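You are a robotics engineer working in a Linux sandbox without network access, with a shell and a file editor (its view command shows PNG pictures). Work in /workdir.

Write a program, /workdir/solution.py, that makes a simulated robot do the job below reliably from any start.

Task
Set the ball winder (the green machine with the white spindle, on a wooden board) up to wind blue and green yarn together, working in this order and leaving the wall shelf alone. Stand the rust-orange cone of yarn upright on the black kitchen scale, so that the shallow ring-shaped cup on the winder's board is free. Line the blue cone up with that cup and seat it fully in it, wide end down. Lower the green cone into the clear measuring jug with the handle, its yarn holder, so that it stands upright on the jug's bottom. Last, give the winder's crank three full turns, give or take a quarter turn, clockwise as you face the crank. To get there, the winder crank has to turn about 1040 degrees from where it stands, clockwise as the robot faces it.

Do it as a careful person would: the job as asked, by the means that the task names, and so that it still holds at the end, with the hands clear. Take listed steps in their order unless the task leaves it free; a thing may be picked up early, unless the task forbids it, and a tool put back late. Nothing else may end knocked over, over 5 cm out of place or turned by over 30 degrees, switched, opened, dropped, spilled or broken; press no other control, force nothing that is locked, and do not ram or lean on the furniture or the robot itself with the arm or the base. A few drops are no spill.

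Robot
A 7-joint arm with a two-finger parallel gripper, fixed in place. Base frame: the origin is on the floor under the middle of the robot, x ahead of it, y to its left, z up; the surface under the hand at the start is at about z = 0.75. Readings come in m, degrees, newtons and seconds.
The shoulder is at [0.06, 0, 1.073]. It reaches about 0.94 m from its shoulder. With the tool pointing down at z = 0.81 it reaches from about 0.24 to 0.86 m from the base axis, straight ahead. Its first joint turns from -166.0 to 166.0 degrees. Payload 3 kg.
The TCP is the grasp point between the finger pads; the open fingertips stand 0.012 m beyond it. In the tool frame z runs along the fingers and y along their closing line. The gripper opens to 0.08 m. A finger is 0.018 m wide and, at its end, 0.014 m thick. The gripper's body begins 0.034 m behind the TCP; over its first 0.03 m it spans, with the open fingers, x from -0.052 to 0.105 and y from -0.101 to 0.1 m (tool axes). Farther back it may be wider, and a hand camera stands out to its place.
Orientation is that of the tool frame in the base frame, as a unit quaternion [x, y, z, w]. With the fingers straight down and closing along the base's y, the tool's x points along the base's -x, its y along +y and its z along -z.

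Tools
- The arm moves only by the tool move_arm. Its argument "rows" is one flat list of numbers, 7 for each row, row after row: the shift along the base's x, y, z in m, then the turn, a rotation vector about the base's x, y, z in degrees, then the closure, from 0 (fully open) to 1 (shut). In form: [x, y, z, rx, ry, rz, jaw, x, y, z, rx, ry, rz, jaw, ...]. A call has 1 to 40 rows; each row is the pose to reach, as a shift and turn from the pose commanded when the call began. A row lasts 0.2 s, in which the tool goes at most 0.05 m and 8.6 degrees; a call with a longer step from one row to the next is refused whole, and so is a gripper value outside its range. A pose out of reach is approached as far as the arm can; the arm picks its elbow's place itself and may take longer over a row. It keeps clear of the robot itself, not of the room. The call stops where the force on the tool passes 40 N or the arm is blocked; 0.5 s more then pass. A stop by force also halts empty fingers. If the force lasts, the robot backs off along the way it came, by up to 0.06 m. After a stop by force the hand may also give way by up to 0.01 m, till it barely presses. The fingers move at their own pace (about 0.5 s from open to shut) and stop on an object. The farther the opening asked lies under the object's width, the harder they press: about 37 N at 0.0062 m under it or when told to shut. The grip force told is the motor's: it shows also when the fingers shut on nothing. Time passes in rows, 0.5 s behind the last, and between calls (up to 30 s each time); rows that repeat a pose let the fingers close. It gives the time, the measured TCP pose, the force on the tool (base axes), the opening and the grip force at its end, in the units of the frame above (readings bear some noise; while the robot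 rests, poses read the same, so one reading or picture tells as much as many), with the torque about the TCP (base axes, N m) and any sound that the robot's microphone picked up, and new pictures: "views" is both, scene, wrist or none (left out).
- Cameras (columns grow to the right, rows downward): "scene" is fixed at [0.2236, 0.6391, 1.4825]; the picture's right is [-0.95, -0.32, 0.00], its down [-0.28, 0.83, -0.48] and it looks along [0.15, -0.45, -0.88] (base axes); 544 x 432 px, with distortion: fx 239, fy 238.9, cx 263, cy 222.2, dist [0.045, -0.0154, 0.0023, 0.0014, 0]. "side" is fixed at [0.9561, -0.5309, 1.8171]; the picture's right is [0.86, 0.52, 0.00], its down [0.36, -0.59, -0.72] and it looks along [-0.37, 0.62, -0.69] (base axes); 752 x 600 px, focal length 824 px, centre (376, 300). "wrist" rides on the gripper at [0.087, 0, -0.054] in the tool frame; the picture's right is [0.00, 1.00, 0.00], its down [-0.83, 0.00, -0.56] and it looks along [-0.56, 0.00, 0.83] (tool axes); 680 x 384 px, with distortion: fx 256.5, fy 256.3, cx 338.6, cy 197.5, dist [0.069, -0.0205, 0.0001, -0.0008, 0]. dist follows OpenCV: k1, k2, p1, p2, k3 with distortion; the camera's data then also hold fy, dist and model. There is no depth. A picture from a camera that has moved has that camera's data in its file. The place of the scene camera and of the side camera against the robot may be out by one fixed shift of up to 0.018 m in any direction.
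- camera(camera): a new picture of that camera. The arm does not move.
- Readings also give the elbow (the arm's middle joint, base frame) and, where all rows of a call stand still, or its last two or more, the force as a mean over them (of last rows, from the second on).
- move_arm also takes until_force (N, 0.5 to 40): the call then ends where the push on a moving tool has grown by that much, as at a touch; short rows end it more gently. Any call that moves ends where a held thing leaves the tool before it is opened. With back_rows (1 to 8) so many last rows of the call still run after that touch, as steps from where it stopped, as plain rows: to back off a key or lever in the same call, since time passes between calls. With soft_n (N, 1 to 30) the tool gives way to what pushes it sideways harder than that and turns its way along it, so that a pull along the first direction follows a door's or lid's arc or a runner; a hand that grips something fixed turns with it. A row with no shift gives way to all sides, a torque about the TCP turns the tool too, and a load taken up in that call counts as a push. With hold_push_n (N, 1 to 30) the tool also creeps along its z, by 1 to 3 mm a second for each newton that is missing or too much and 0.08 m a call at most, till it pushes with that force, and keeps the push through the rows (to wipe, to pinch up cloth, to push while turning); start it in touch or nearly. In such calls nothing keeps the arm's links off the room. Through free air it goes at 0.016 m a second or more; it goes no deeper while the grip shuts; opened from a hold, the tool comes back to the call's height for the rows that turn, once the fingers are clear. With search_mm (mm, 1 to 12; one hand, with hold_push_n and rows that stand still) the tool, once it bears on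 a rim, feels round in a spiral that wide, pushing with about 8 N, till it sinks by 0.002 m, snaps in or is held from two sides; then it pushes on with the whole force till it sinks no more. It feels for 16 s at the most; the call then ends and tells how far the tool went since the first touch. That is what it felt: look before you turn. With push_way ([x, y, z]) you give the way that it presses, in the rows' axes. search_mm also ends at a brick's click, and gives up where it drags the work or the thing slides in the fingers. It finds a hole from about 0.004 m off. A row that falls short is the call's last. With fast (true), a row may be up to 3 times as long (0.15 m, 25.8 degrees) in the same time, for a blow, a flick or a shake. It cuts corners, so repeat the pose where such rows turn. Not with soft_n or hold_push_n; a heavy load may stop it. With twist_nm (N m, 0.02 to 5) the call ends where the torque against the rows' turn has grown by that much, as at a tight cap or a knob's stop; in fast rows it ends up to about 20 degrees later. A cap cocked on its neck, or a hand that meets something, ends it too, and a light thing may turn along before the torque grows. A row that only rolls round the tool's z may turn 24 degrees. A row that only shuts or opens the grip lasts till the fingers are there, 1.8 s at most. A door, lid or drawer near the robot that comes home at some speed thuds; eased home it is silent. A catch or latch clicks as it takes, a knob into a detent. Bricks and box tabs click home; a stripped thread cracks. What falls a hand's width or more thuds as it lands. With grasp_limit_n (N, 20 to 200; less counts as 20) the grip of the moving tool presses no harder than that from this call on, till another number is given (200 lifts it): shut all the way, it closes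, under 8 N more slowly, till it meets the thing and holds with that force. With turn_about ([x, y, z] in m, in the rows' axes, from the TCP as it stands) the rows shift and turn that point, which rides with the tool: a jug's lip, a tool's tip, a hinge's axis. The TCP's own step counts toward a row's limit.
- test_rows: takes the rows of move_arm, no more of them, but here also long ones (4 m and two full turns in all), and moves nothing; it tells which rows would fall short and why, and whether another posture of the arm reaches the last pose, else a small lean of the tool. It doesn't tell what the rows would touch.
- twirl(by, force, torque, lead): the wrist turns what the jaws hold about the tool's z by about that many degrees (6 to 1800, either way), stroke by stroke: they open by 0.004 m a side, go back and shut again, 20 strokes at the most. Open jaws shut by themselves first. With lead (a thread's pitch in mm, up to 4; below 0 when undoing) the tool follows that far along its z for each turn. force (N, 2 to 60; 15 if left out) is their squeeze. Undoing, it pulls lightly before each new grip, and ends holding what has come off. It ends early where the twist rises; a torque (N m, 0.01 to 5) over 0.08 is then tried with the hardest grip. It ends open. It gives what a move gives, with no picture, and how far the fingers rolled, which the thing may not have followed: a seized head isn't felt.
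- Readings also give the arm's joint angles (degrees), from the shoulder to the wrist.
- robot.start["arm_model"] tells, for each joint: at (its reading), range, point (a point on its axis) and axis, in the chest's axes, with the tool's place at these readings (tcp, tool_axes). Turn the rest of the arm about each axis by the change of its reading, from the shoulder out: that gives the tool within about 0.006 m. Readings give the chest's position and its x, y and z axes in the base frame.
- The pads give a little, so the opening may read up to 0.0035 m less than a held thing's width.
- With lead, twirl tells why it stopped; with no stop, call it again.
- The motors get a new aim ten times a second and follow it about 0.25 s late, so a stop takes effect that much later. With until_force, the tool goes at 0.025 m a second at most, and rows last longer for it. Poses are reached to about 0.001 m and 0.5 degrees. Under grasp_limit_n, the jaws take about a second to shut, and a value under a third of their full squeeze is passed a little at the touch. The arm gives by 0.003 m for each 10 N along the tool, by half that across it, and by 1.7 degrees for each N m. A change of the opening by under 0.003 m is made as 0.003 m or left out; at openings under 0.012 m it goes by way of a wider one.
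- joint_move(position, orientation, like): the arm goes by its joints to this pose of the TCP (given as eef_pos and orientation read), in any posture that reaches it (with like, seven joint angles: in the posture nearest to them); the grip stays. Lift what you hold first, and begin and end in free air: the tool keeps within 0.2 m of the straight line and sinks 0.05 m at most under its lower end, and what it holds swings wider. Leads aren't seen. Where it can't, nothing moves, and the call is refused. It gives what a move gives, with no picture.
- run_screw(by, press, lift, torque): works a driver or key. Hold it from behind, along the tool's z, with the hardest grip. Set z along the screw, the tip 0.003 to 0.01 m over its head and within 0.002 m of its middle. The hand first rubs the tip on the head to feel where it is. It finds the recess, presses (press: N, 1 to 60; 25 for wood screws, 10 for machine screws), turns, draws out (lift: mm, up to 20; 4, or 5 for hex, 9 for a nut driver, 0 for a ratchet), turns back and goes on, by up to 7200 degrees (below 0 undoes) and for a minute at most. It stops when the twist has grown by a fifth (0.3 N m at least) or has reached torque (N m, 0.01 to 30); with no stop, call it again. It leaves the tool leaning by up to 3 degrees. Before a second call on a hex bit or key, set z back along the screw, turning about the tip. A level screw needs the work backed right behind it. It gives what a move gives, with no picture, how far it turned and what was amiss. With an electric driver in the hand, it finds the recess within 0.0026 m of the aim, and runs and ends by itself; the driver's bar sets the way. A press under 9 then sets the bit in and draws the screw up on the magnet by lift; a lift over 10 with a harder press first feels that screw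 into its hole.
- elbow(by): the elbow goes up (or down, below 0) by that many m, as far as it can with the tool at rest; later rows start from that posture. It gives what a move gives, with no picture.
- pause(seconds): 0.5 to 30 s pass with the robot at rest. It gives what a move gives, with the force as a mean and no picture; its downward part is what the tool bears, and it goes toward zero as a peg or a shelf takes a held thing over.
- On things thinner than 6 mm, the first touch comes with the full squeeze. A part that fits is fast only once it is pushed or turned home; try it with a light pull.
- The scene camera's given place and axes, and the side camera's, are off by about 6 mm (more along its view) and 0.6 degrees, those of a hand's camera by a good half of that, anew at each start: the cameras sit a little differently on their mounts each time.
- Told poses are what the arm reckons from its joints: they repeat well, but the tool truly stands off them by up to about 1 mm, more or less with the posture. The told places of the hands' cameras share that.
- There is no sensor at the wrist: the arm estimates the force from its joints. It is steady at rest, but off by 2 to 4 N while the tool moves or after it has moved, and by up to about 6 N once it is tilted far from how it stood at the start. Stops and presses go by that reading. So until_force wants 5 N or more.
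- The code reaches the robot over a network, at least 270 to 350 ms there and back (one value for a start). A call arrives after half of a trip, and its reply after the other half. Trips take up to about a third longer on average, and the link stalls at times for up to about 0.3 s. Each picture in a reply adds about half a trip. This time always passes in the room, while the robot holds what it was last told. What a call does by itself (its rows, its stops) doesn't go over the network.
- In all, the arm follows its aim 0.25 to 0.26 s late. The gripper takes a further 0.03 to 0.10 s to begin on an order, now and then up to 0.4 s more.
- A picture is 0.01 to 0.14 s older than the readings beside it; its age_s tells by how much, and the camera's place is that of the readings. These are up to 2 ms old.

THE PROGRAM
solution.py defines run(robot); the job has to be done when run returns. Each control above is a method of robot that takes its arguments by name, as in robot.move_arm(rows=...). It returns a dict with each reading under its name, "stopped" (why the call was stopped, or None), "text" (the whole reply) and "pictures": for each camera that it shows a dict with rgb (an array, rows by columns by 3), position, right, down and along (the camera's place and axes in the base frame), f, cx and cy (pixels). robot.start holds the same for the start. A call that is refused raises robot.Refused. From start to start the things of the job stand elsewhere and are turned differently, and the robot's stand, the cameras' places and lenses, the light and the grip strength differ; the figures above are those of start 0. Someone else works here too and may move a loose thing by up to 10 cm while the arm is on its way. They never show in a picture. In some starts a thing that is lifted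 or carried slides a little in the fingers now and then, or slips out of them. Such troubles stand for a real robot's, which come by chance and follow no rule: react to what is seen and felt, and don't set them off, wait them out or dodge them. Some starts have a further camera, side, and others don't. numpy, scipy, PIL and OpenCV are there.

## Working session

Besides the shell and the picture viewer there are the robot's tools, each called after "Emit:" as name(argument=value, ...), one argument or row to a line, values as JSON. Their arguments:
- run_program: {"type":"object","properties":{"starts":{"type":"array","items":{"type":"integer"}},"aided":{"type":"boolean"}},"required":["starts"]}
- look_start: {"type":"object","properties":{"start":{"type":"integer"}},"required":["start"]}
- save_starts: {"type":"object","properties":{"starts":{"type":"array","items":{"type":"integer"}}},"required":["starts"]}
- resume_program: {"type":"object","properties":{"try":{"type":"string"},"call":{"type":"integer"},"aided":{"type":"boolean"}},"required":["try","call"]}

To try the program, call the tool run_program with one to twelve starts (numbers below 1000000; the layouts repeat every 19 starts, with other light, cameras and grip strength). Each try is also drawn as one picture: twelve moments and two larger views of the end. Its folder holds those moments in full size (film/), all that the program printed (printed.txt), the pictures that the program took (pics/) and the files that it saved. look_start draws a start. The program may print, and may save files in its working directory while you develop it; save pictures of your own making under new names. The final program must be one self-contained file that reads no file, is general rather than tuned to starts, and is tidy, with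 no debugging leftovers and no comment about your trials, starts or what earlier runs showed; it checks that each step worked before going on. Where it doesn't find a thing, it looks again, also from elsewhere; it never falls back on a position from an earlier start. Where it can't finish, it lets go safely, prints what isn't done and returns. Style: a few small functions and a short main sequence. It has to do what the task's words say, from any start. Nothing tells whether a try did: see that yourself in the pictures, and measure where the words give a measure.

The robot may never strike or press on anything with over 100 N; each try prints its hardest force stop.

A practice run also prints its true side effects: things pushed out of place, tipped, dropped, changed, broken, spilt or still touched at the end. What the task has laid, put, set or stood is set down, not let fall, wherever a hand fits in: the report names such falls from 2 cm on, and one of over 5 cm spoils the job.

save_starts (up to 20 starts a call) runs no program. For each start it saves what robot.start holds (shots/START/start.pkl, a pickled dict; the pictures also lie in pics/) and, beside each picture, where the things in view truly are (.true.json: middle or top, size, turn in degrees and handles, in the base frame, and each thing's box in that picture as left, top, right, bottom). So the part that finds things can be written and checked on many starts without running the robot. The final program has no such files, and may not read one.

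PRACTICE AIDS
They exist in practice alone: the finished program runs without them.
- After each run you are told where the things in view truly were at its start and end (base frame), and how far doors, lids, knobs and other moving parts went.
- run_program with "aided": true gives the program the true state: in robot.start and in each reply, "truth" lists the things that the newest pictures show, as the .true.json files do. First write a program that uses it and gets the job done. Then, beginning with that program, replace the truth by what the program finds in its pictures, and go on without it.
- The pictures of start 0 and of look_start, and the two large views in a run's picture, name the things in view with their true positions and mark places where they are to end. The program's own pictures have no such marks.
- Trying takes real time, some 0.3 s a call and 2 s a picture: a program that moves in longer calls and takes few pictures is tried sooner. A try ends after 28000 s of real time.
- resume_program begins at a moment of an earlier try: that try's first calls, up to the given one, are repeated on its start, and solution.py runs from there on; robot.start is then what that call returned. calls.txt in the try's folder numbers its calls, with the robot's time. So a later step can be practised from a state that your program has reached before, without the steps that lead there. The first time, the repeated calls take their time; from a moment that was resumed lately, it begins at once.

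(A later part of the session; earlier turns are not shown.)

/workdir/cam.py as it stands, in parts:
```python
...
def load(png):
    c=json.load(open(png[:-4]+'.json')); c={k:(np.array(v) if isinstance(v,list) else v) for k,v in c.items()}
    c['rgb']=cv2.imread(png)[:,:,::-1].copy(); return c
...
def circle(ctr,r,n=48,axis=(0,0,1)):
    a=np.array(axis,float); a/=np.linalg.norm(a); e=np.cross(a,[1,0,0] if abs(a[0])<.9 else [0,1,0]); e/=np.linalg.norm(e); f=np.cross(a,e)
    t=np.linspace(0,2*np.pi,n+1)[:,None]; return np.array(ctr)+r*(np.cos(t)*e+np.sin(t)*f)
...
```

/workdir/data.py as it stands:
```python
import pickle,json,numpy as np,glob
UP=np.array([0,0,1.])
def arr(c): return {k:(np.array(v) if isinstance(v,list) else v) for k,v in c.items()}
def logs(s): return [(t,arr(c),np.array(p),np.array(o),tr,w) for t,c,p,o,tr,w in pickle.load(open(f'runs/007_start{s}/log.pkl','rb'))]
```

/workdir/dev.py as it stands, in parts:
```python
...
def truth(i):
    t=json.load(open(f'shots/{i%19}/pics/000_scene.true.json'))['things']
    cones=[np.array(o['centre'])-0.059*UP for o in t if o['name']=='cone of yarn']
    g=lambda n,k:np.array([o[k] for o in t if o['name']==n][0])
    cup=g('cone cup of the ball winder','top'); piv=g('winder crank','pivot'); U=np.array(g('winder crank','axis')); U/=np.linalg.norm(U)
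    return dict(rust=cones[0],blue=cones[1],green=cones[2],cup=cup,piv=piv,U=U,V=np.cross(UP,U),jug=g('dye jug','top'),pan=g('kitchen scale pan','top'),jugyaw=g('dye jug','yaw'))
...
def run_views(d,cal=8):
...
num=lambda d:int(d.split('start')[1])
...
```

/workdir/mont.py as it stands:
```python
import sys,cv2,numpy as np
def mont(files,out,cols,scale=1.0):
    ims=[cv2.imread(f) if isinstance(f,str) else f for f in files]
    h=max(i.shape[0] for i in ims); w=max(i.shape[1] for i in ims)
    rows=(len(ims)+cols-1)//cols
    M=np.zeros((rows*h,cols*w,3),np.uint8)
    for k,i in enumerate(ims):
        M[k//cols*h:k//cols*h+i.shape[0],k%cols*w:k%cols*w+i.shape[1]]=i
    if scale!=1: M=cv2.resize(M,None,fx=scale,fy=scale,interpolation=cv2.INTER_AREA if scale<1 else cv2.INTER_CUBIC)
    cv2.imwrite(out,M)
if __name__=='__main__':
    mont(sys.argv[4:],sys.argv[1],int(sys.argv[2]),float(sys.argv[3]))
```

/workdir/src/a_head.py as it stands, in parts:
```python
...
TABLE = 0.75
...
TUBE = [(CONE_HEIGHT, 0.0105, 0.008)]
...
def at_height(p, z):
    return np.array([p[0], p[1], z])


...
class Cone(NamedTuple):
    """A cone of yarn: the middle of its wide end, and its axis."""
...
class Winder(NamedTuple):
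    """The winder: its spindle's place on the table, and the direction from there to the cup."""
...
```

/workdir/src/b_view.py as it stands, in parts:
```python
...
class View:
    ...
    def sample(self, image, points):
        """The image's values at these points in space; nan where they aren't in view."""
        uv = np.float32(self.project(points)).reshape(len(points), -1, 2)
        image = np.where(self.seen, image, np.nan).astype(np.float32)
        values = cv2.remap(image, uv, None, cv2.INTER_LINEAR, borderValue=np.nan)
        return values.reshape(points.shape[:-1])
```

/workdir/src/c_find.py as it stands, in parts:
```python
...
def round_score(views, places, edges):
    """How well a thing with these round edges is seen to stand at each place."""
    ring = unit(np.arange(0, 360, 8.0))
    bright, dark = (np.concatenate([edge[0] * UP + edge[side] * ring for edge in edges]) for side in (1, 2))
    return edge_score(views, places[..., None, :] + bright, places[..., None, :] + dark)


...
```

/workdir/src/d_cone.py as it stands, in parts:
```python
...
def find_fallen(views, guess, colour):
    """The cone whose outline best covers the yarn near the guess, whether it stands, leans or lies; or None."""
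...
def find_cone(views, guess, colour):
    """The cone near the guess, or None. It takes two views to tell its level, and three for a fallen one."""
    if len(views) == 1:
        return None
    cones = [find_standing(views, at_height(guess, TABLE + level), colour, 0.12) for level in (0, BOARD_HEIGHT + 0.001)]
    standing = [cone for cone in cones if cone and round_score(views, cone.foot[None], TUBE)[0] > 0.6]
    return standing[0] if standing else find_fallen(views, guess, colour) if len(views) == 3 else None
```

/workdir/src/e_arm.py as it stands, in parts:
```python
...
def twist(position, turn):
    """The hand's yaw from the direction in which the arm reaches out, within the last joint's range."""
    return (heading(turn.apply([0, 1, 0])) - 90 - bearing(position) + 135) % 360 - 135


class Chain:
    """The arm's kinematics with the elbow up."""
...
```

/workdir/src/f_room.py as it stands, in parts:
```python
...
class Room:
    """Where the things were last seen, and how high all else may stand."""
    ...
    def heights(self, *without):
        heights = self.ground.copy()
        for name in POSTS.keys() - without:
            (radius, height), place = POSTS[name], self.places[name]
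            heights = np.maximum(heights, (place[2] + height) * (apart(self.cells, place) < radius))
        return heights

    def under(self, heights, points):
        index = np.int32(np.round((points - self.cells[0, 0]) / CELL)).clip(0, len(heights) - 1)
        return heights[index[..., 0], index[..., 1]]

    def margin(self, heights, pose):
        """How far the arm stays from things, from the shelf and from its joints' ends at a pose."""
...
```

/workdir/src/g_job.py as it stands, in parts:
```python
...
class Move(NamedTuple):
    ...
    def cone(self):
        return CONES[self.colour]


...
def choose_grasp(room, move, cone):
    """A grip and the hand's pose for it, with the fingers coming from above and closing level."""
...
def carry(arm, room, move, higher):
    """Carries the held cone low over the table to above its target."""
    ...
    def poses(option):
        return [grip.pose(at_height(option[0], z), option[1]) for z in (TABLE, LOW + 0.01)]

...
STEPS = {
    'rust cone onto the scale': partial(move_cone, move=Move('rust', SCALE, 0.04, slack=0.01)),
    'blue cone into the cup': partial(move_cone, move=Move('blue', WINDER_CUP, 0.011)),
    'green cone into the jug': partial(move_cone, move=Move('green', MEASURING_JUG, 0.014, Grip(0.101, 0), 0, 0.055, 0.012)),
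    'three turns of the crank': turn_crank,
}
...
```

```bash
cd /workdir; python3 - <<'E'
s=open('src/d_cone.py').read()
a=s.index('    standing = [cone')
s=s[:a]+'''    scores = [round_score(views, cone.foot[None], TUBE)[0] if cone else 0 for cone in cones]
    if max(scores) > 0.72:
        return cones[np.argmax(scores)]
    return find_fallen(views, guess, colour) if len(views) == 3 else None

'''
open('src/d_cone.py','w').write(s)
E
cat > c16.py <<'E'
from dev import *
import dev
dev.DEBUG=lambda *a:None
def room_of(d):
    V,L=run_views(d); V=V[:8]; S=truth(num(d)); w=Winder(at_height(S['piv']+.061*S['U'],TABLE),S['U'])
    ch=Chain(pickle.load(open(f'shots/{num(d)%19}/start.pkl','rb')))
    return Room(ch,V,w,{'scale':S['pan'],'jug':S['jug'],'cup':S['cup'],'rust cone':S['cup'],'blue cone':S['blue'],'green cone':S['green']}),V,S
class Fake:
    slid=0
    def __init__(s,p,t): s.position,s.turn=p,t; s.pose=(p,t)
    def follow(s,poses,**k): s.poses=poses; return True
def draw(d):
    room,V,S=room_of(d); c=.0025
    Q=S['piv']+np.arange(.33,-.4,-c)[:,None,None]*S['U']+np.arange(.7,-.35,-c)[None,:,None]*S['V']; Q[...,2]=TABLE
    im=np.uint8(np.nan_to_num(np.nanmedian([np.dstack([v.sample(v.rgb[...,i],Q) for i in(2,1,0)]) for v in V],0)))
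    H=room.under(room.heights(),Q); k=np.clip((H-TABLE)/.1,0,1)[...,None]*.7; im=np.uint8(im*(1-k)+k*np.array([255,0,255]))
    px=lambda p:(int((.7-(p-S['piv'])@S['V'])/c),int((.33-(p-S['piv'])@S['U'])/c))
    for name,step in list(STEPS.items())[:3]:
        m=step.keywords['move']; cone=Cone(room.places[m.cone.name]); g,p,t=choose_grasp(room,m,cone); a=Fake(p,t); t0=time.time()
        mg=room.margin(room.heights(m.cone.name),(p,t)); carry(a,room,m,0)
        hs=room.heights(m.cone.name); ms=[room.margin(hs,q) for q in a.poses]
        print(d[-7:],m.colour,f'pick m{mg*1000:.0f} tw{twist(p,t):.0f}->{twist(*a.poses[-1]):.0f} min m{min(ms)*1000:.0f} {time.time()-t0:.1f}s z',*[int((q[0][2]-g.height-TABLE)*100) for q in a.poses])
        for q in a.poses:
            z=q[0][2]-g.height-TABLE; cv2.circle(im,px(q[0]),4,(0,255,0) if z<.06 else (0,255,255) if z<.09 else (0,0,255),-1)
        room.places[m.cone.name]=room.places[m.target.name]
    return im
if __name__=='__main__': mont([draw(d) for d in sys.argv[1:]],'v/a.png',3)
E
python3 c16.py 013_start1 013_start10 013_start14 009_start16 010_start25 010_start28 010_start30 010_start13 010_start17
```

```text
_start1 rust pick m8 tw150->180 min m-5 0.6s z 7 10 10 10 10 10 10 10 10 10 10 10 10 10 10 10 8 8 8 8 7 6 6 6 4
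_start1 blue pick m39 tw160->150 min m15 0.5s z 5 7 10 13 13 13 13 13 10 10 10 10 10 10 9 9 6 5
_start1 green pick m12 tw-30->-40 min m12 0.3s z 2 2 2 2 5 8 11 14 17 17 17 17 17 17
start10 rust pick m16 tw190->180 min m11 0.4s z 5 6 9 10 10 13 13 15 15 15 15 15 14 15 13 13 13 10 10 10 8 8 5 4 4
start10 blue pick m17 tw-30->190 min m16 0.5s z 2 2 2 2 2 4 4 4 6 6 6 5 4 6 9 10 10 10 10 10 10 10 8 5 5
start10 green pick m23 tw10->0 min m42 0.3s z 11 14 17 17 17 17 17 17 17 17
start14 rust pick m8 tw150->180 min m-6 0.7s z 7 10 10 10 10 10 10 10 10 10 10 10 10 10 10 7 7 7 7 7 7 6 6 6 4
start14 blue pick m59 tw160->150 min m17 0.6s z 4 6 7 10 10 10 10 10 10 10 10 10 10 10 10 10 10 10 7 5
start14 green pick m22 tw0->0 min m30 0.3s z 8 8 11 14 17 17 17 17 17 17 17
start16 rust pick m21 tw140->180 min m13 0.4s z 5 7 10 10 10 10 10 10 10 7 6 8 10 10 10 10 10 9 8 7 6 5 6 4 4
start16 blue pick m26 tw160->140 min m5 0.5s z 8 8 8 8 9 13 13 13 13 13 13 13 13 10 10 10 10 10 10 10 7
start16 green pick m44 tw0->0 min m47 0.4s z 2 2 2 2 2 2 2 2 5 8 11 14 17 17 17 17 17 17 17
start25 rust pick m22 tw180->180 min m37 0.3s z 5 6 9 10 10 10 10 10 10 10 7 9 9 9 9 9 9 9 9 8 7 4 4 4 4
start25 blue pick m25 tw110->180 min m31 0.2s z 4 4 4 6 6 6 5 4 7 10 10 10 10 10 10 10 10 9 6 5
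start25 green pick m42 tw0->-50 min m109 0.3s z 11 14 17 17 17 17 17 17 17 17
start28 rust pick m13 tw190->180 min m6 0.5s z 7 10 10 10 10 10 13 13 13 13 13 14 14 14 13 13 10 10 10 10 10 8 5 4 4
start28 blue pick m22 tw130->190 min m12 0.5s z 2 2 2 2 4 6 9 13 13 13 13 13 13 13 13 13 10 10 10 10 10 10 7
start28 green pick m34 tw0->0 min m90 0.3s z 11 14 17 17 17 17 17 17 17 17
start30 rust pick m-1000 tw180->180 min m7 0.5s z 9 6 6 6 6 7 7 7 7 7 6 4 7 10 10 10 10 10 10 10 10 8 5 4 4
start30 blue pick m28 tw180->180 min m7 0.7s z 2 2 5 7 10 10 10 10 10 10 10 10 8 6 6 6 6 6 6 9
start30 green pick m36 tw0->-60 min m81 0.3s z 8 11 14 17 17 17 17 17 17 17 17
start13 rust pick m13 tw190->180 min m10 0.3s z 5 5 6 8 8 9 9 12 12 14 14 14 14 13 13 10 10 10 10 10 8 7 4 4 4
start13 blue pick m22 tw140->190 min m28 0.5s z 2 2 2 2 2 3 6 6 6 5 4 6 9 9 9 9 9 9 9 6 5 5
start13 green pick m8 tw80->0 min m95 0.3s z 17 17 17 17 17 17 17
start17 rust pick m19 tw190->180 min m15 0.3s z 5 7 10 10 10 10 10 10 10 10 10 8 8 8 8 8 8 8 8 8 8 8 5 4 4
start17 blue pick m24 tw-50->190 min m17 0.5s z 2 2 2 2 4 7 10 10 10 13 13 13 10 10 10 10 10 10 10 10 10 7 5
start17 green pick m29 tw-20->-30 min m88 0.3s z 11 14 17 17 17 17 17 17 17 17
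```

View /workdir/v/a.png

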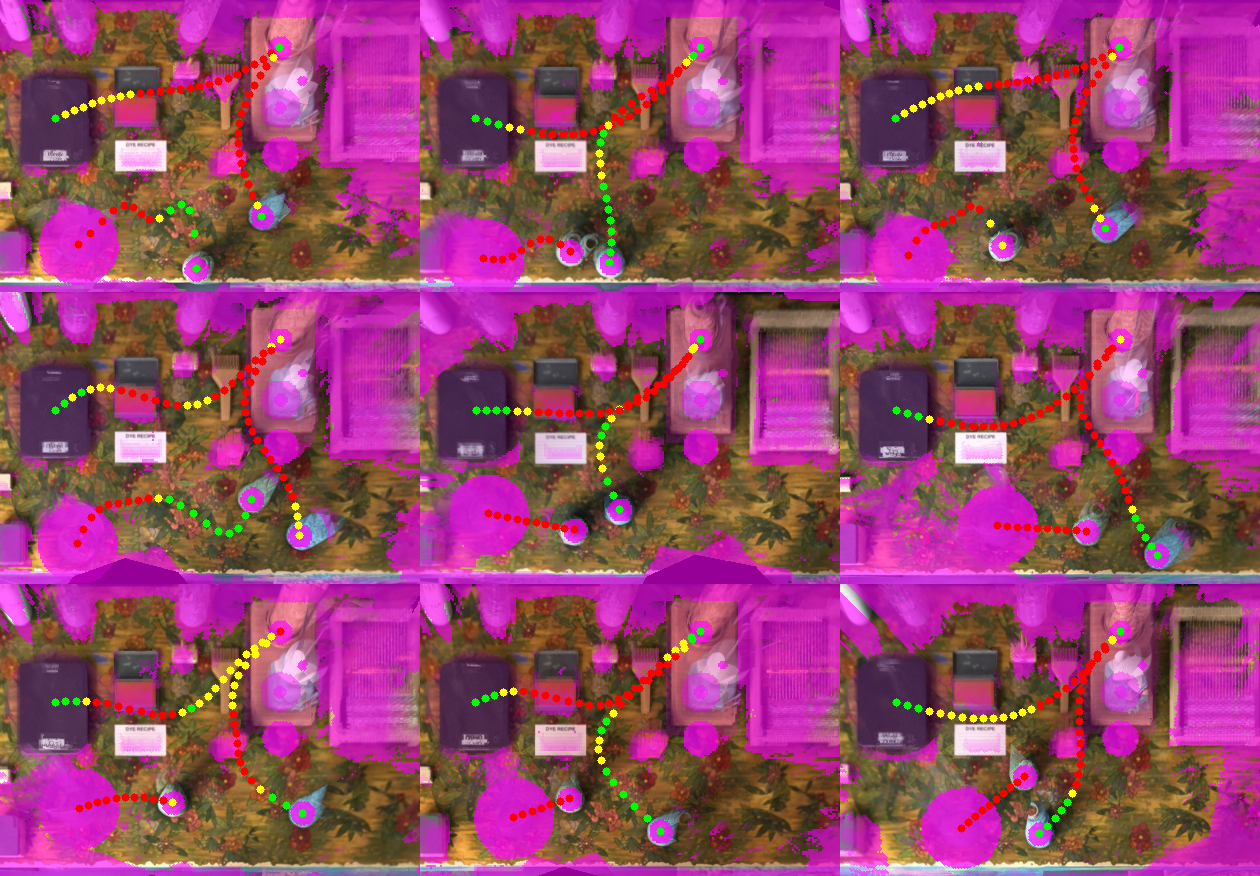

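```bash
cd /workdir && cat build.sh && wc -l src/* && cat src/a_head.py src/b_view.py
```

```text
#!/bin/bash
# build.sh [main file]: solution.py with practice logging
cd /workdir; cat src/[a-y]_*.py $1 src/z_log.py > solution.py; python3 -c "import solution"
  132 src/a_head.py
   82 src/b_view.py
  111 src/c_find.py
   52 src/d_cone.py
  161 src/e_arm.py
   92 src/f_room.py
  312 src/g_job.py
   42 src/z_log.py
  984 total
"""Sets the ball winder up: rust cone onto the scale, blue cone into the cup, green cone into
the jug, then three turns of the crank. Everything is found in pictures of the wrist camera."""
import itertools
from functools import partial
from typing import Callable, NamedTuple

import cv2
import numpy as np
from scipy import ndimage, optimize
from scipy.spatial.transform import Rotation as Rot

UP = np.array([0.0, 0.0, 1.0])
SHOULDER = np.array([0.06, 0.0, 0.0])
TABLE = 0.75

# Sizes of the things in m; heights are above what they stand on.
CONE_HEIGHT, YARN_HEIGHT, CONE_RADIUS, CONE_TAPER = 0.118, 0.107, 0.036, 0.117
JUG_HEIGHT, JUG_FLOOR, PAN_HEIGHT, BOARD_HEIGHT = 0.145, 0.004, 0.018, 0.016
AXLE_HEIGHT, SPINDLE_TO_CUP, SPINDLE_TO_KNOB, CRANK_RADIUS, KNOB_RADIUS = 0.058, 0.15, 0.118, 0.038, 0.008
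# Their round edges: height, radius of the brighter side, radius of the darker side.
TUBE = [(CONE_HEIGHT, 0.0105, 0.008)]
SPINDLE = [(0.067, 0.045, 0.048), (0.148, 0.0128, 0.0152)]
CUP = [(0.01, 0.0475, 0.0445), (0.01, 0.049, 0.052)]
JUG = [(JUG_HEIGHT, 0.059, 0.0565), (JUG_HEIGHT, 0.059, 0.0615), (JUG_FLOOR, 0.047, 0.0435), (JUG_FLOOR, 0.047, 0.0505)]
# Colours as log(green / red), log(blue / green).
COLOURS = {'rust': (-0.35, -0.26), 'blue': (0.27, 0.11), 'green': (0.11, -0.11),
           'mint': (0.2, -0.04), 'white': (-0.04, -0.045), 'black': (0.0, 0.08), 'wood': (-0.3, -0.35), 'cloth': (-0.265, -0.535)}


class Unfinished(Exception):
    """A step could not be done."""


# ---------------------------------------------------------------- geometry

def unit(degrees):
    a = np.radians(degrees)
    return np.stack([np.cos(a), np.sin(a), np.zeros_like(a)], -1)


def heading(v):
    return np.degrees(np.arctan2(v[1], v[0]))


def bearing(p):
    return heading(p - SHOULDER)


def apart(p, q):
    """Level distance."""
    return np.linalg.norm((p - q)[..., :2], axis=-1)


def at_height(p, z):
    return np.array([p[0], p[1], z])


def attitude(yaw, tilt, lean=0.0):
    """Tool pointing down, its camera behind as seen along yaw; a tilt below 0 raises the camera."""
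    return Rot.from_euler('ZXY', [yaw, lean, 180 - tilt], degrees=True)


def between(start, end, step=0.04):
    """The poses on the straight way from one pose to another, a row's length apart."""
    shift, swing = end[0] - start[0], (end[1] * start[1].inv()).as_rotvec()
    n = int(max(np.linalg.norm(shift) / step, np.linalg.norm(swing) / 0.12)) + 1
    return [(start[0] + shift * k / n, Rot.from_rotvec(swing * k / n) * start[1]) for k in range(1, n + 1)]


def grid(centre, half, cell):
    """Level square of points, indexed [x, y]."""
    s = np.arange(-round(half / cell), round(half / cell) + 1) * cell
    return centre + np.stack([*np.meshgrid(s, s, indexing='ij'), np.zeros((len(s), len(s)))], -1)


def peak(points, score):
    best = np.unravel_index(np.argmax(score), score.shape)
    return points[best], score[best]


def peaks(points, score, count):
    """The highest points of a map that lie well apart."""
    for _ in range(count):
        best, _ = peak(points, score)
        score = np.where(apart(points, best) < 0.05, score.min(), score)
        yield best


class Cone(NamedTuple):
    """A cone of yarn: the middle of its wide end, and its axis."""
    foot: np.ndarray
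    axis: np.ndarray = UP

    @property
    def tilt(self):
        return np.degrees(np.arccos(np.clip(self.axis[2], -1, 1)))

    @property
    def turn(self):
        """The shortest turn from upright to this cone."""
        return Rot.from_rotvec(self.tilt * unit(heading(self.axis) + 90), degrees=True)

    def point(self, height):
        return self.foot + height * self.axis

    def ring(self, height, radius):
        return self.point(height) + radius * self.turn.apply(unit(np.arange(0, 360, 10.0)))

    def rims(self):
        return np.concatenate([self.ring(h, CONE_RADIUS - CONE_TAPER * h) for h in (0, YARN_HEIGHT)])


class Winder(NamedTuple):
    """The winder: its spindle's place on the table, and the direction from there to the cup."""
    spindle: np.ndarray
    along: np.ndarray

    def offset(self, back, left, up=0.0):
        return back * self.along + left * np.cross(UP, self.along) + up * UP

    def point(self, back, left, up=0.0):
        return self.spindle + self.offset(back, left, up)

    @property
    def cup(self):
        return self.point(SPINDLE_TO_CUP, 0, BOARD_HEIGHT)

    def knob(self, angle):
        """The middle of the crank's knob at an angle, clockwise from straight up as one faces it."""
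        a = np.radians(angle)[..., None]
        return self.point(-SPINDLE_TO_KNOB, -CRANK_RADIUS * np.sin(a), AXLE_HEIGHT + CRANK_RADIUS * np.cos(a))


# ---------------------------------------------------------------- pictures

class Camera:
    """How the wrist camera differs from its data: a shift and turn on its mount, and a colour cast."""

    def __init__(self):
        self.mount, self.cast = np.zeros(6), np.zeros(2)

    def balance(self, views):
        """Takes the colour cast from the tablecloth."""
        self.cast = np.median(np.concatenate([v.chroma[v.clothlike] for v in views]), 0) - COLOURS['cloth']

    def calibrate(self, views):
        """Fits the mount so that the views agree on the pattern of the tablecloth."""
        sift, matcher, pairs = cv2.SIFT_create(contrastThreshold=0.02), cv2.BFMatcher(crossCheck=True), []
        features = [sift.detectAndCompute(np.uint8(v.grey), cv2.erode(v.seen, np.ones((9, 9)))) for v in views]
        for (a, (keys_a, marks_a)), (b, (keys_b, marks_b)) in itertools.combinations(zip(views, features), 2):
            if len(keys_a) and len(keys_b):
                uv = np.array([(keys_a[m.queryIdx].pt, keys_b[m.trainIdx].pt) for m in matcher.match(marks_a, marks_b)])
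                pairs.append((a, b, uv[apart(a.onto(uv[:, 0]), b.onto(uv[:, 1])) < 0.018]))

        def misfit(mount):
            self.mount = mount
            gaps = [(a.onto(uv[:, 0]) - b.onto(uv[:, 1]))[:, :2].ravel() for a, b, uv in pairs]
            return np.concatenate(gaps + [0.2 * mount[:3], 0.1 * mount[3:]]) * 1000

        self.mount = optimize.least_squares(misfit, np.zeros(6), loss='cauchy', x_scale=0.003).x


class View:
    """An undistorted picture of the wrist camera."""

    def __init__(self, picture, camera):
        self.camera = camera
        self.told = np.array(picture['position']), np.array([picture[k] for k in ('right', 'down', 'along')])
        self.lens = np.array([[picture['f'], 0, picture['cx']], [0, picture['fy'], picture['cy']], [0, 0, 1]])
        rgb, dist = np.asarray(picture['rgb'], np.float32), np.array(picture['dist'])
        self.rgb = cv2.undistort(rgb, self.lens, dist)
        self.grey = self.rgb.mean(2)
        self.shade = np.log(self.grey + self.rgb[..., 2] + 20)
        self.chroma = np.diff(np.log(cv2.GaussianBlur(self.rgb, (0, 0), 1.2) + 8), axis=2)
        self.clothlike = self.chroma.sum(2) < -0.5
        self.seen = np.uint8(cv2.undistort(np.ones_like(self.grey), self.lens, dist) > 0.99)

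    def likeness(self, colour, spread=0.07):
        """How well each pixel has that colour, 0 to 1; colours pale near full brightness."""
        paling = np.clip((275 - self.rgb.max(2, keepdims=True)) / 50, 0.5, 1)
        off = self.chroma - paling * (COLOURS[colour] + self.camera.cast)
        return np.exp(-0.5 * np.sum(off ** 2, 2) / spread ** 2) * (self.grey < 100 if colour == 'black' else 1)

    def pose(self):
        (place, axes), mount = self.told, self.camera.mount
        return place + mount[:3] @ axes, Rot.from_rotvec(mount[3:]).as_matrix() @ axes

    def project(self, points):
        place, axes = self.pose()
        q = (points - place) @ (self.lens @ axes).T
        return np.where(q[..., 2:] > 0.01, q[..., :2] / np.maximum(q[..., 2:], 0.01), -99.0)

    def onto(self, pixels):
        """Where the rays through these pixels meet the table."""
        place, axes = self.pose()
        rays = np.c_[pixels, np.ones(len(pixels))] @ np.linalg.inv(self.lens).T @ axes
        return place + rays * (TABLE - place[2]) / rays[:, 2:]

    def outline(self, points):
        """Mask of the convex shape that these points span."""
        uv = self.project(points)
        corners = cv2.convexHull(np.int32(16 * uv[np.any(uv != -99, axis=1)].clip(-9999, 9999)))
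        mask = np.zeros_like(self.seen)
        return mask if corners is None else cv2.fillConvexPoly(mask, corners, 1, shift=4)

    def hide(self, points):
        self.seen &= 1 - self.outline(points)

    def sample(self, image, points):
        """The image's values at these points in space; nan where they aren't in view."""
        uv = np.float32(self.project(points)).reshape(len(points), -1, 2)
        image = np.where(self.seen, image, np.nan).astype(np.float32)
        values = cv2.remap(image, uv, None, cv2.INTER_LINEAR, borderValue=np.nan)
        return values.reshape(points.shape[:-1])
```

```bash
cd /workdir && cat src/c_find.py src/d_cone.py
```

```text
# ---------------------------------------------------------------- finding things

def mean_seen(values, axis=0, doubt=0.5):
    """Mean of the values that were in view, drawn toward 0 where they are few."""
    return np.nansum(values, axis) / (np.sum(~np.isnan(values), axis) + doubt)


def edge_score(views, bright, dark):
    """How much brighter the views are at the first points than at the second, -1 to 1, over the last axis."""
    steps = [np.tanh((v.sample(v.shade, bright) - v.sample(v.shade, dark)) / 0.2) for v in views]
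    return mean_seen(np.concatenate(steps, -1), -1, doubt=0.2 * bright.shape[-2])


def round_score(views, places, edges):
    """How well a thing with these round edges is seen to stand at each place."""
    ring = unit(np.arange(0, 360, 8.0))
    bright, dark = (np.concatenate([edge[0] * UP + edge[side] * ring for edge in edges]) for side in (1, 2))
    return edge_score(views, places[..., None, :] + bright, places[..., None, :] + dark)


def locate(views, guess, edges, reach):
    """The best place for a round thing within reach of the guess, and its score."""
    for half, cell in ((reach, 0.0015), (0.0015, 0.00025)):
        places = grid(guess, half, cell)
        guess, score = peak(places, round_score(views, places, edges))
    return guess, score


def colour_map(views, colour, heights, size):
    """The table's places, and how well the views agree on a patch of that colour and size above each."""
    def share(images, height):
        return mean_seen(np.array([v.sample(image, places + height * UP) for v, image in zip(views, images)]))

    places, images = grid(at_height(SHOULDER, TABLE), 1.0, 0.005), [v.likeness(colour) for v in views]
    patch = np.mean([share(images, height) for height in heights], 0)
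    inner, outer = (ndimage.gaussian_filter(patch, k * size / 0.005) for k in (0.3, 1.0))
    cloth = ndimage.gaussian_filter(share([v.clothlike for v in views], 0), 0.1 / 0.005)
    return places, np.maximum(inner - outer, 0) * np.minimum(cloth / 0.25, 1)


def find_winder(views):
    """The winder, by its white disc on a mint body and the cup behind it; or None."""
    places, mint = colour_map(views, 'mint', [0.045], 0.06)
    guess, _ = peak(places, ndimage.maximum_filter(mint, 21) * colour_map(views, 'white', [0.067], 0.08)[1])
    spindle, score = locate(views, guess, SPINDLE, 0.03)
    ways = unit(np.arange(0, 360, 0.25))
    along, cup_score = peak(ways, round_score(views, spindle + SPINDLE_TO_CUP * ways + BOARD_HEIGHT * UP, CUP + TUBE))
    DEBUG('winder', score, cup_score)
    return Winder(spindle, along) if score > 0.25 and cup_score > 0.06 else None


def find_cup(views, guess):
    """The middle of the cup's floor, or None."""
    cup, score = locate(views, guess, CUP, 0.012)
    DEBUG('cup', score)
    return cup if score > 0.1 else None


def spot_pan(views):
    return peaks(*colour_map(views, 'black', [PAN_HEIGHT], 0.15), 2)


def find_pan(views, guess):
    """The middle of the scale's pan, a black rectangle with a pale display at one end; or None."""
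    places, offsets, fits = grid(at_height(guess, TABLE + PAN_HEIGHT), 0.3, 0.004), grid(np.zeros(3), 0.16, 0.004), []
    black = [v.sample(2.0 * (v.likeness('black', 0.1) > 0.3) - 1, places) for v in views]
    black = np.float32(mean_seen(np.array(black), doubt=0.01))
    for yaw in range(0, 360, 4):
        u, v = offsets @ unit(yaw), np.abs(offsets @ unit(yaw + 90))
        outside = np.maximum(np.abs(u + 0.017) - 0.11, v - 0.085)
        display = (np.abs(u + 0.101) < 0.012) & (v < 0.03)
        shape = np.select([display, outside < -0.025, outside < 0, outside < 0.025], [-2, 0.3, 1, -1], 0)
        match = cv2.matchTemplate(black, np.float32(shape / np.abs(shape).sum()), cv2.TM_CCORR)
        fits.append(peak(places[40:-40, 40:-40], match))
    pan, score = max(fits, key=lambda fit: fit[1])
    DEBUG('pan', score)
    return pan if score > 0.3 else None


def spot_jug(views, centre=SHOULDER, reach=0.85):
    """Likely places of the clear jug, by its thin bright rim."""
    places = grid(at_height(centre, TABLE), reach, 0.0015)
    rim = np.exp(-0.5 * ((apart(grid(np.zeros(3), 0.066, 0.0015), 0) - JUG[0][1]) / 0.0008) ** 2)
    ridges = np.array([v.sample(np.tanh((v.shade - cv2.GaussianBlur(v.shade, (0, 0), 2)) / 0.03),
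                                places + JUG_HEIGHT * UP) for v in views])
    total, count = (cv2.filter2D(np.float32(m), -1, rim) for m in (np.nansum(ridges, 0), np.sum(~np.isnan(ridges), 0)))
    return peaks(places, total / np.sqrt(count + 100), 3)


def find_jug(views, guess):
    """The middle of the jug's bottom, or None."""
    fits = [locate(views, place, JUG, 0.003) for place in [at_height(guess, TABLE), *spot_jug(views, guess, 0.18)]]
    jug, score = max(fits, key=lambda fit: fit[1])
    DEBUG('jug', *[f[1] for f in fits])
    return jug + JUG_FLOOR * UP if score > 0.11 else None


def find_knob(views, winder):
    """The crank's angle, from the outline of its wooden knob against the cloth; or None."""
    angles = np.arange(0, 360, 1.0)
    inner, outer = (winder.knob(angles)[:, None] + np.array(
        [winder.offset(u, side * wide) for side in (-1, 1) for u in np.linspace(-0.012, 0.012, 7)]
        + [winder.offset(-long, v) for v in np.linspace(-0.004, 0.004, 4)])
        for wide, long in ((0.005, 0.012), (0.0105, 0.022)))
    images = [v.likeness('wood', 0.12) for v in views]
    score = mean_seen(np.hstack([v.sample(wood, inner) - v.sample(wood, outer) for v, wood in zip(views, images)]), 1)
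    angle, best = peak(angles, score)
    DEBUG('knob', angle, best, score[np.abs((angles - angle + 180) % 360 - 180) > 20].max())
    return angle if best > 0.3 else None


def spot_cone(views, colour):
    return peaks(*colour_map(views, colour, [0.02, 0.05, 0.08], 0.05), 3)


def find_standing(views, guess, colour, reach):
    """The cone within reach of the guess and on its level, by the mouth of its tube and the yarn round it; or None."""
    places = grid(guess, reach, 0.0015)
    shoulder = places[..., None, :] + YARN_HEIGHT * UP + 0.019 * unit(np.arange(0, 360, 30.0))
    yarn = mean_seen(np.concatenate([v.sample(v.likeness(colour, 0.1), shoulder) for v in views], -1), -1)
    guess, score = peak(places, round_score(views, places, TUBE) * yarn)
    foot, mouth = locate(views, guess, TUBE, 0.0015)
    DEBUG('stand', mouth, score / mouth)
    return Cone(foot) if mouth > 0.4 and score > 0.2 * mouth else None


def find_fallen(views, guess, colour):
    """The cone whose outline best covers the yarn near the guess, whether it stands, leans or lies; or None."""
    def shape(x):
        axis = Rot.from_rotvec([-x[4], x[3], 0]).apply(UP)
        return Cone(x[:3] - 0.05 * axis, axis)

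    def misfit(x):
        rims = shape(x).rims()
        return -np.mean([np.vdot(image, v.outline(rims)) for v, image in zip(views, yarn)])

    def fit(x, steps, tries):
        options = {'initial_simplex': np.r_[[x], x + np.diag(steps)], 'maxfev': tries}
        return optimize.minimize(misfit, x, method='Nelder-Mead', options=options)

    places, patch = colour_map(views, colour, [0.03], 0.06)
    guess, _ = peak(places, patch * (apart(places, guess) < 0.2))
    areas = [0.006 * (v.lens[0, 0] / np.linalg.norm(v.pose()[0] - guess)) ** 2 for v in views]
    yarn = [np.clip(6 * v.likeness(colour) - 1, -1, 1) * v.seen / area for v, area in zip(views, areas)]
    poses = [(TABLE + 0.05, 0, 0)] + [(TABLE + 0.03, *1.68 * way[:2]) for way in unit(np.arange(0, 360, 45.0))]
    steps = np.array([0.01, 0.01, 0.01, 0.2, 0.2])
    rough = min((fit(np.r_[guess[:2], pose], steps, 120) for pose in poses), key=lambda f: f.fun)
    fine = fit(rough.x, steps / 2, 300)
    DEBUG('fallen', -fine.fun)
    return shape(fine.x) if fine.fun < -0.3 else None


def find_cone(views, guess, colour):
    """The cone near the guess, or None. It takes two views to tell its level, and three for a fallen one."""
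    if len(views) == 1:
        return None
    cones = [find_standing(views, at_height(guess, TABLE + level), colour, 0.12) for level in (0, BOARD_HEIGHT + 0.001)]
    scores = [round_score(views, cone.foot[None], TUBE)[0] if cone else 0 for cone in cones]
    if max(scores) > 0.72:
        return cones[np.argmax(scores)]
    return find_fallen(views, guess, colour) if len(views) == 3 else None
```

```bash
cd /workdir && cat src/e_arm.py src/f_room.py
```

```text
# ---------------------------------------------------------------- the arm

OPEN = 0.08
LOW, HIGH = TABLE + 0.19, TABLE + 0.29  # the hand passes over all things at LOW, and swings freely at HIGH
CAMERA = np.array([0.087, 0, -0.054])
GAZE = np.array([-0.56, 0, 0.83])
FINGER = np.array([(x * wide, y * thick, z) for x in (-1, 1) for y in (0, 1)
                   for wide, thick, z in ((0.011, 0.016, 0.014), (0.014, 0.032, -0.036))])
# Balls (x, y, z, radius) in the tool frame that cover the hand, its camera and the open fingers.
HAND = np.array([(0, 0, z, 0.05) for z in (-0.25, -0.2, -0.15, -0.12)] + [(0, -0.068, -0.127, 0.03)]
                + [(0, y, z, r) for y in np.linspace(-0.08, 0.08, 7) for z, r in ((-0.056, 0.023), (-0.085, 0.03))]
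                + [(-0.033, 0, -0.07, 0.022), (0.05, 0, -0.07, 0.018), (0.088, 0, -0.058, 0.024)]
                + [(0, s * y, z, r) for s in (-1, 1) for y, z, r in ((0.047, 0.003, 0.01), (0.054, -0.02, 0.014))])


def twist(position, turn):
    """The hand's yaw from the direction in which the arm reaches out, within the last joint's range."""
    return (heading(turn.apply([0, 1, 0])) - 90 - bearing(position) + 135) % 360 - 135


class Chain:
    """The arm's kinematics with the elbow up."""

    def __init__(self, start):
        model, chest = start['arm_model'], np.array(start['chest position'])
        self.zero, self.limits = np.radians(model['at']), np.radians(model['range'])
        self.points, self.axes = np.array(model['point']) + chest, np.array(model['axis'])
        self.tcp, self.tool = np.array(model['tcp']) + chest, np.array(model['tool_axes']).T
        self.limits[3, 1] += 0.14  # the arm gains this much near its base by swinging the elbow out
        along, across = self.axes[4], self.axes[5]
        self.forearm = np.array([(*(self.points[5] - back * along + side * across), r) for back, side, r in (
            (0.3, 0, 0.06), (0.22, 0, 0.06), (0.17, 0.08, 0.04), (0.12, 0.08, 0.04), (0.06, 0.08, 0.04),
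            (0, 0.075, 0.057), (0, 0.04, 0.057), (0, 0, 0.057))])

    def frames(self, q):
        turns, shifts = [np.eye(3)], [np.zeros(3)]
        for step, point in zip(Rot.from_rotvec(self.axes * (q - self.zero)[:, None]).as_matrix(), self.points):
            shifts.append(shifts[-1] + turns[-1] @ (point - step @ point))
            turns.append(turns[-1] @ step)
        return np.array(turns[1:]), np.array(shifts[1:])

    def pose(self, q):
        turns, shifts = self.frames(q)
        return turns[6] @ self.tcp + shifts[6], Rot.from_matrix(turns[6] @ self.tool)

    def solve(self, position, turn):
        """Joint angles for a pose, or None."""
        q, free = np.radians([bearing(position), 30, 0, 110, 0, 40, -twist(position, turn)]), [0, 1, 3, 4, 5, 6]
        for _ in range(30):
            turns, shifts = self.frames(q)
            tcp, tool = turns[6] @ self.tcp + shifts[6], turns[6] @ self.tool
            error = np.r_[position - tcp, 0.2 * Rot.from_matrix(turn.as_matrix() @ tool.T).as_rotvec()]
            if np.linalg.norm(error) < 5e-4:
                return q
            axes, points = np.einsum('nij,nj->ni', turns, self.axes), np.einsum('nij,nj->ni', turns, self.points)
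            slope = np.c_[np.cross(axes, tcp - points - shifts), 0.2 * axes][free]
            step = np.linalg.solve(slope @ slope.T + 1e-5 * np.eye(6), slope @ error)
            q[free] += step * min(1, 0.4 / np.abs(step).max())
            q = np.clip(q, *self.limits.T)
        return None

    def balls(self, position, turn):
        """Balls that cover the hand and forearm at a pose, and the joints' least play; None out of reach."""
        q = self.solve(position, turn)
        if q is None:
            return None
        turns, shifts = self.frames(q)
        centres = np.r_[position + turn.apply(HAND[:, :3]), self.forearm[:, :3] @ turns[4].T + shifts[4]]
        play = min(np.abs(q[:, None] - self.limits).min(), q[3] - np.radians(33))
        return centres, np.r_[HAND[:, 3], self.forearm[:, 3]], play


class Arm:
    """Moves the hand and takes its pictures."""

    def __init__(self, robot):
        self.robot, self.chain, self.camera = robot, Chain(robot.start), Camera()
        self.opening = self.first_width = OPEN
        self.note(robot.start)

    def note(self, reply):
        self.position, self.turn = np.array(reply['eef_pos']), Rot.from_quat(reply['orientation'])
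        self.width, self.joints = reply['gripper_width'], np.radians(reply['joint angles'])
        return not reply['stopped']

    @property
    def pose(self):
        return self.position, self.turn

    @property
    def holding(self):
        return self.opening == 0 and self.width > 0.015

    @property
    def slid(self):
        """How far the held cone has slid down, by how much the jaws have closed on its taper."""
        return max(self.first_width - self.width, 0) / (2 * CONE_TAPER)

    def is_at(self, position, turn):
        return np.linalg.norm(position - self.position) < 0.005 and (turn * self.turn.inv()).magnitude() < 0.05

    def follow(self, poses, step=0.04, **options):
        """Goes through the poses; False where the arm was stopped or fell short."""
        path = [pose for leg in zip([self.pose] + poses, poses + poses[-1:]) for pose in between(*leg, step)]
        for first in range(0, len(path), 38):
            part = path[first:first + 38]
            rows = [(*(p - self.position), *(t * self.turn.inv()).as_rotvec(degrees=True), 1 - self.opening / OPEN)
                    for p, t in part]
            if not self.note(self.robot.move_arm(rows=np.ravel(rows).tolist(), **options)):
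                return False
            if np.linalg.norm(part[-1][0] - self.position) > 0.008:
                return False
        return self.is_at(*poses[-1])

    def go(self, position, **options):
        return self.follow([(position, self.turn)], **options)

    def rise(self, z):
        return self.position[2] > z - 0.003 or self.go(at_height(self.position, z), until_force=25)

    def grip(self, opening):
        if opening != self.opening:
            self.opening = opening
            self.note(self.robot.move_arm(rows=[0, 0, 0, 0, 0, 0, 1 - opening / OPEN] * 4))
            self.first_width = self.width

    def swing(self, position, turn):
        """Goes to a pose in free air by the joints, a quarter turn at a time."""
        goal = self.chain.solve(position, turn)
        if goal is None:
            return False
        way = np.linspace(self.joints, goal, int(np.abs(goal - self.joints).max() / (np.pi / 2)) + 2)[1:]
        for q in way:
            p, t = (position, turn) if np.allclose(q, goal) else self.chain.pose(q)
            p = at_height(p, max(p[2], HIGH))
            try:
                if not self.note(self.robot.joint_move(position=p.tolist(), orientation=t.as_quat().tolist(),
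                                                       like=np.degrees(q).tolist())):
                    return False
            except self.robot.Refused:
                self.follow([(p, t)])
        return self.is_at(position, turn)

    def travel(self, position, turn):
        """Takes the hand to a pose by way of the free air near the robot, in front of the shelf."""
        def way_out(p):
            near = SHOULDER + min(apart(p, SHOULDER), 0.6) * unit(bearing(p))
            return [at_height(p, max(p[2], LOW)), at_height(near, max(p[2], LOW)), at_height(near, max(p[2], HIGH))]

        out, back = way_out(self.position), way_out(position)[::-1] + [position]
        return ((self.is_at(out[-1], self.turn) or self.follow([(p, self.turn) for p in out]))
                and self.swing(back[0], turn)
                and (self.is_at(position, turn) or self.follow([(p, turn) for p in back[1:]])))

    def look(self):
        view = View(self.robot.camera(camera='wrist')['pictures']['wrist'], self.camera)
        for side in (-1, 1):
            view.hide(self.position + self.turn.apply((FINGER + (0, self.width / 2, 0)) * (1, side, 1)))
        return view


# ---------------------------------------------------------------- keeping clear of things

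CELL = 0.005
# Radius and height of the round posts that stand for tall things; the winder's also have their place on it.
POSTS = {'jug': (0.1, JUG_HEIGHT), **dict.fromkeys(('rust cone', 'blue cone', 'green cone'), (0.03, CONE_HEIGHT))}
WINDER_POSTS = [((0, 0), 0.05, 0.07), ((-0.116, 0), 0.045, 0.105), ((0.067, -0.055), 0.012, 0.137), ((0, 0), 0.016, 0.15)]
SHELF_FRONT, SHELF_UNDERSIDE = 0.034, TABLE + 0.45


def flat_parts(view, views):
    """Mask of what lies flat on the table, for there the view agrees with one from elsewhere."""
    def spread(a, b):
        return cv2.blur(a * b, (11, 11)) - cv2.blur(a, (11, 11)) * cv2.blur(b, (11, 11))

    table = view.onto(np.indices(view.seen.shape).reshape(2, -1).T[:, ::-1]).reshape(*view.seen.shape, 3)
    others = [v for v in views if apart(v.told[0], view.told[0]) > 0.1]
    own, *rest = (np.nan_to_num(v.sample(cv2.GaussianBlur(v.shade, (0, 0), 1) - 5, table)) for v in [view] + others)
    agreement = [spread(own, b) / np.sqrt((spread(own, own) + 1e-4) * (spread(b, b) + 1e-4)) for b in rest]
    return cv2.erode(np.float32(np.max(agreement, 0) > 0.85), np.ones((3, 3)))


class Room:
    """Where the things were last seen, and how high all else may stand."""

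    def __init__(self, chain, views, winder, places):
        self.chain, self.winder, self.places = chain, winder, places
        self.cells = grid(at_height(SHOULDER, TABLE), 1.05, CELL)
        self.ground, flat = np.full(self.cells.shape[:2], TABLE), [flat_parts(v, views) for v in views]
        for height in np.arange(0.005, 0.08, 0.01):
            seen_through = np.nansum([v.sample(f, self.cells + height * UP) for v, f in zip(views, flat)], 0) > 0.5
            self.ground[~seen_through] = TABLE + height + 0.01
        for name, radius, height in (('blue cone', 0.07, 0), ('green cone', 0.07, 0), ('scale', 0.13, PAN_HEIGHT)):
            self.ground[apart(self.cells, places[name]) < radius] = TABLE + height
        back, left = ((self.cells - winder.spindle) @ winder.offset(*way) for way in ((1, 0), (0, 1)))
        self.ground[(np.abs(back - 0.06) < 0.165) & (np.abs(left) < 0.09)] = TABLE + BOARD_HEIGHT + 0.01
        for place, radius, height in WINDER_POSTS:
            self.ground[apart(self.cells, winder.point(*place)) < radius] = TABLE + height

    def heights(self, *without):
        heights = self.ground.copy()
        for name in POSTS.keys() - without:
            (radius, height), place = POSTS[name], self.places[name]
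            heights = np.maximum(heights, (place[2] + height) * (apart(self.cells, place) < radius))
        return heights

    def under(self, heights, points):
        index = np.int32(np.round((points - self.cells[0, 0]) / CELL)).clip(0, len(heights) - 1)
        return heights[index[..., 0], index[..., 1]]

    def margin(self, heights, pose):
        """How far the arm stays from things, from the shelf and from its joints' ends at a pose."""
        balls = self.chain.balls(*pose)
        if balls is None:
            return -1.0
        centres, radii, play = balls
        around = grid(np.zeros(3), 0.08, CELL).reshape(-1, 3)
        above = centres[:, 2:] - self.under(heights, centres[:, None] + around)
        things = np.hypot(apart(around, 0), np.maximum(above, 0)).min(1)
        shelf = np.hypot(np.maximum(SHELF_FRONT - (centres - self.winder.spindle) @ self.winder.along, 0),
                         np.maximum(SHELF_UNDERSIDE - centres[:, 2], 0))
        return min(np.min(np.minimum(things, shelf) - radii), 0.2 * play - 0.01)

    def choose(self, options, heights, poses=lambda option: [option], enough=0.02):
        """The first option whose poses leave enough margin, or else the one that leaves most."""
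        rated = []
        for option in options:
            rated.append((min(self.margin(heights, pose) for pose in poses(option)), option))
            if rated[-1][0] >= enough:
                break
        DEBUG('margin', max(r[0] for r in rated) * 1000, len(rated))
        return max(rated, key=lambda r: r[0])[1]

    def route(self, heights, start, end):
        """The way for a carried cone's foot: low, and over bare table where it can."""
        floor = cv2.dilate(heights, cv2.getStructuringElement(cv2.MORPH_ELLIPSE, (23, 23)))
        share, left = np.linspace(0, 1, int(apart(start, end) / 0.025) + 2), unit(heading(end - start) + 90)
        bends = np.array(list(itertools.product(*(np.arange(-n, n + 1) * 0.02 for n in (12, 6, 3, 2)))))
        aside = bends @ np.sin(np.pi * np.outer([1, 2, 3, 4], share))
        ways = start + np.outer(share, end - start) + aside[..., None] * left
        reach = apart(ways, SHOULDER)
        toll = (1 + 50 * (self.under(np.maximum(floor, ndimage.gaussian_filter(floor, 4)), ways) - TABLE)
                + 10 * np.maximum(reach - 0.65, 0) + 200 * np.maximum(0.36 - reach, 0))
        way = ways[np.argmin(np.sum(toll[:, 1:] * apart(ways[:, 1:], ways[:, :-1]), 1))]
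        way[:, 2] = ndimage.maximum_filter(self.under(floor, way), 3) + 0.025
        return way

    def bare_places(self, heights):
        """Places on the bare table within easy reach, the roomiest first."""
        room = ndimage.distance_transform_edt(heights <= TABLE)
        return peaks(self.cells, room * (np.abs(apart(self.cells, SHOULDER) - 0.52) < 0.1), 4)
```

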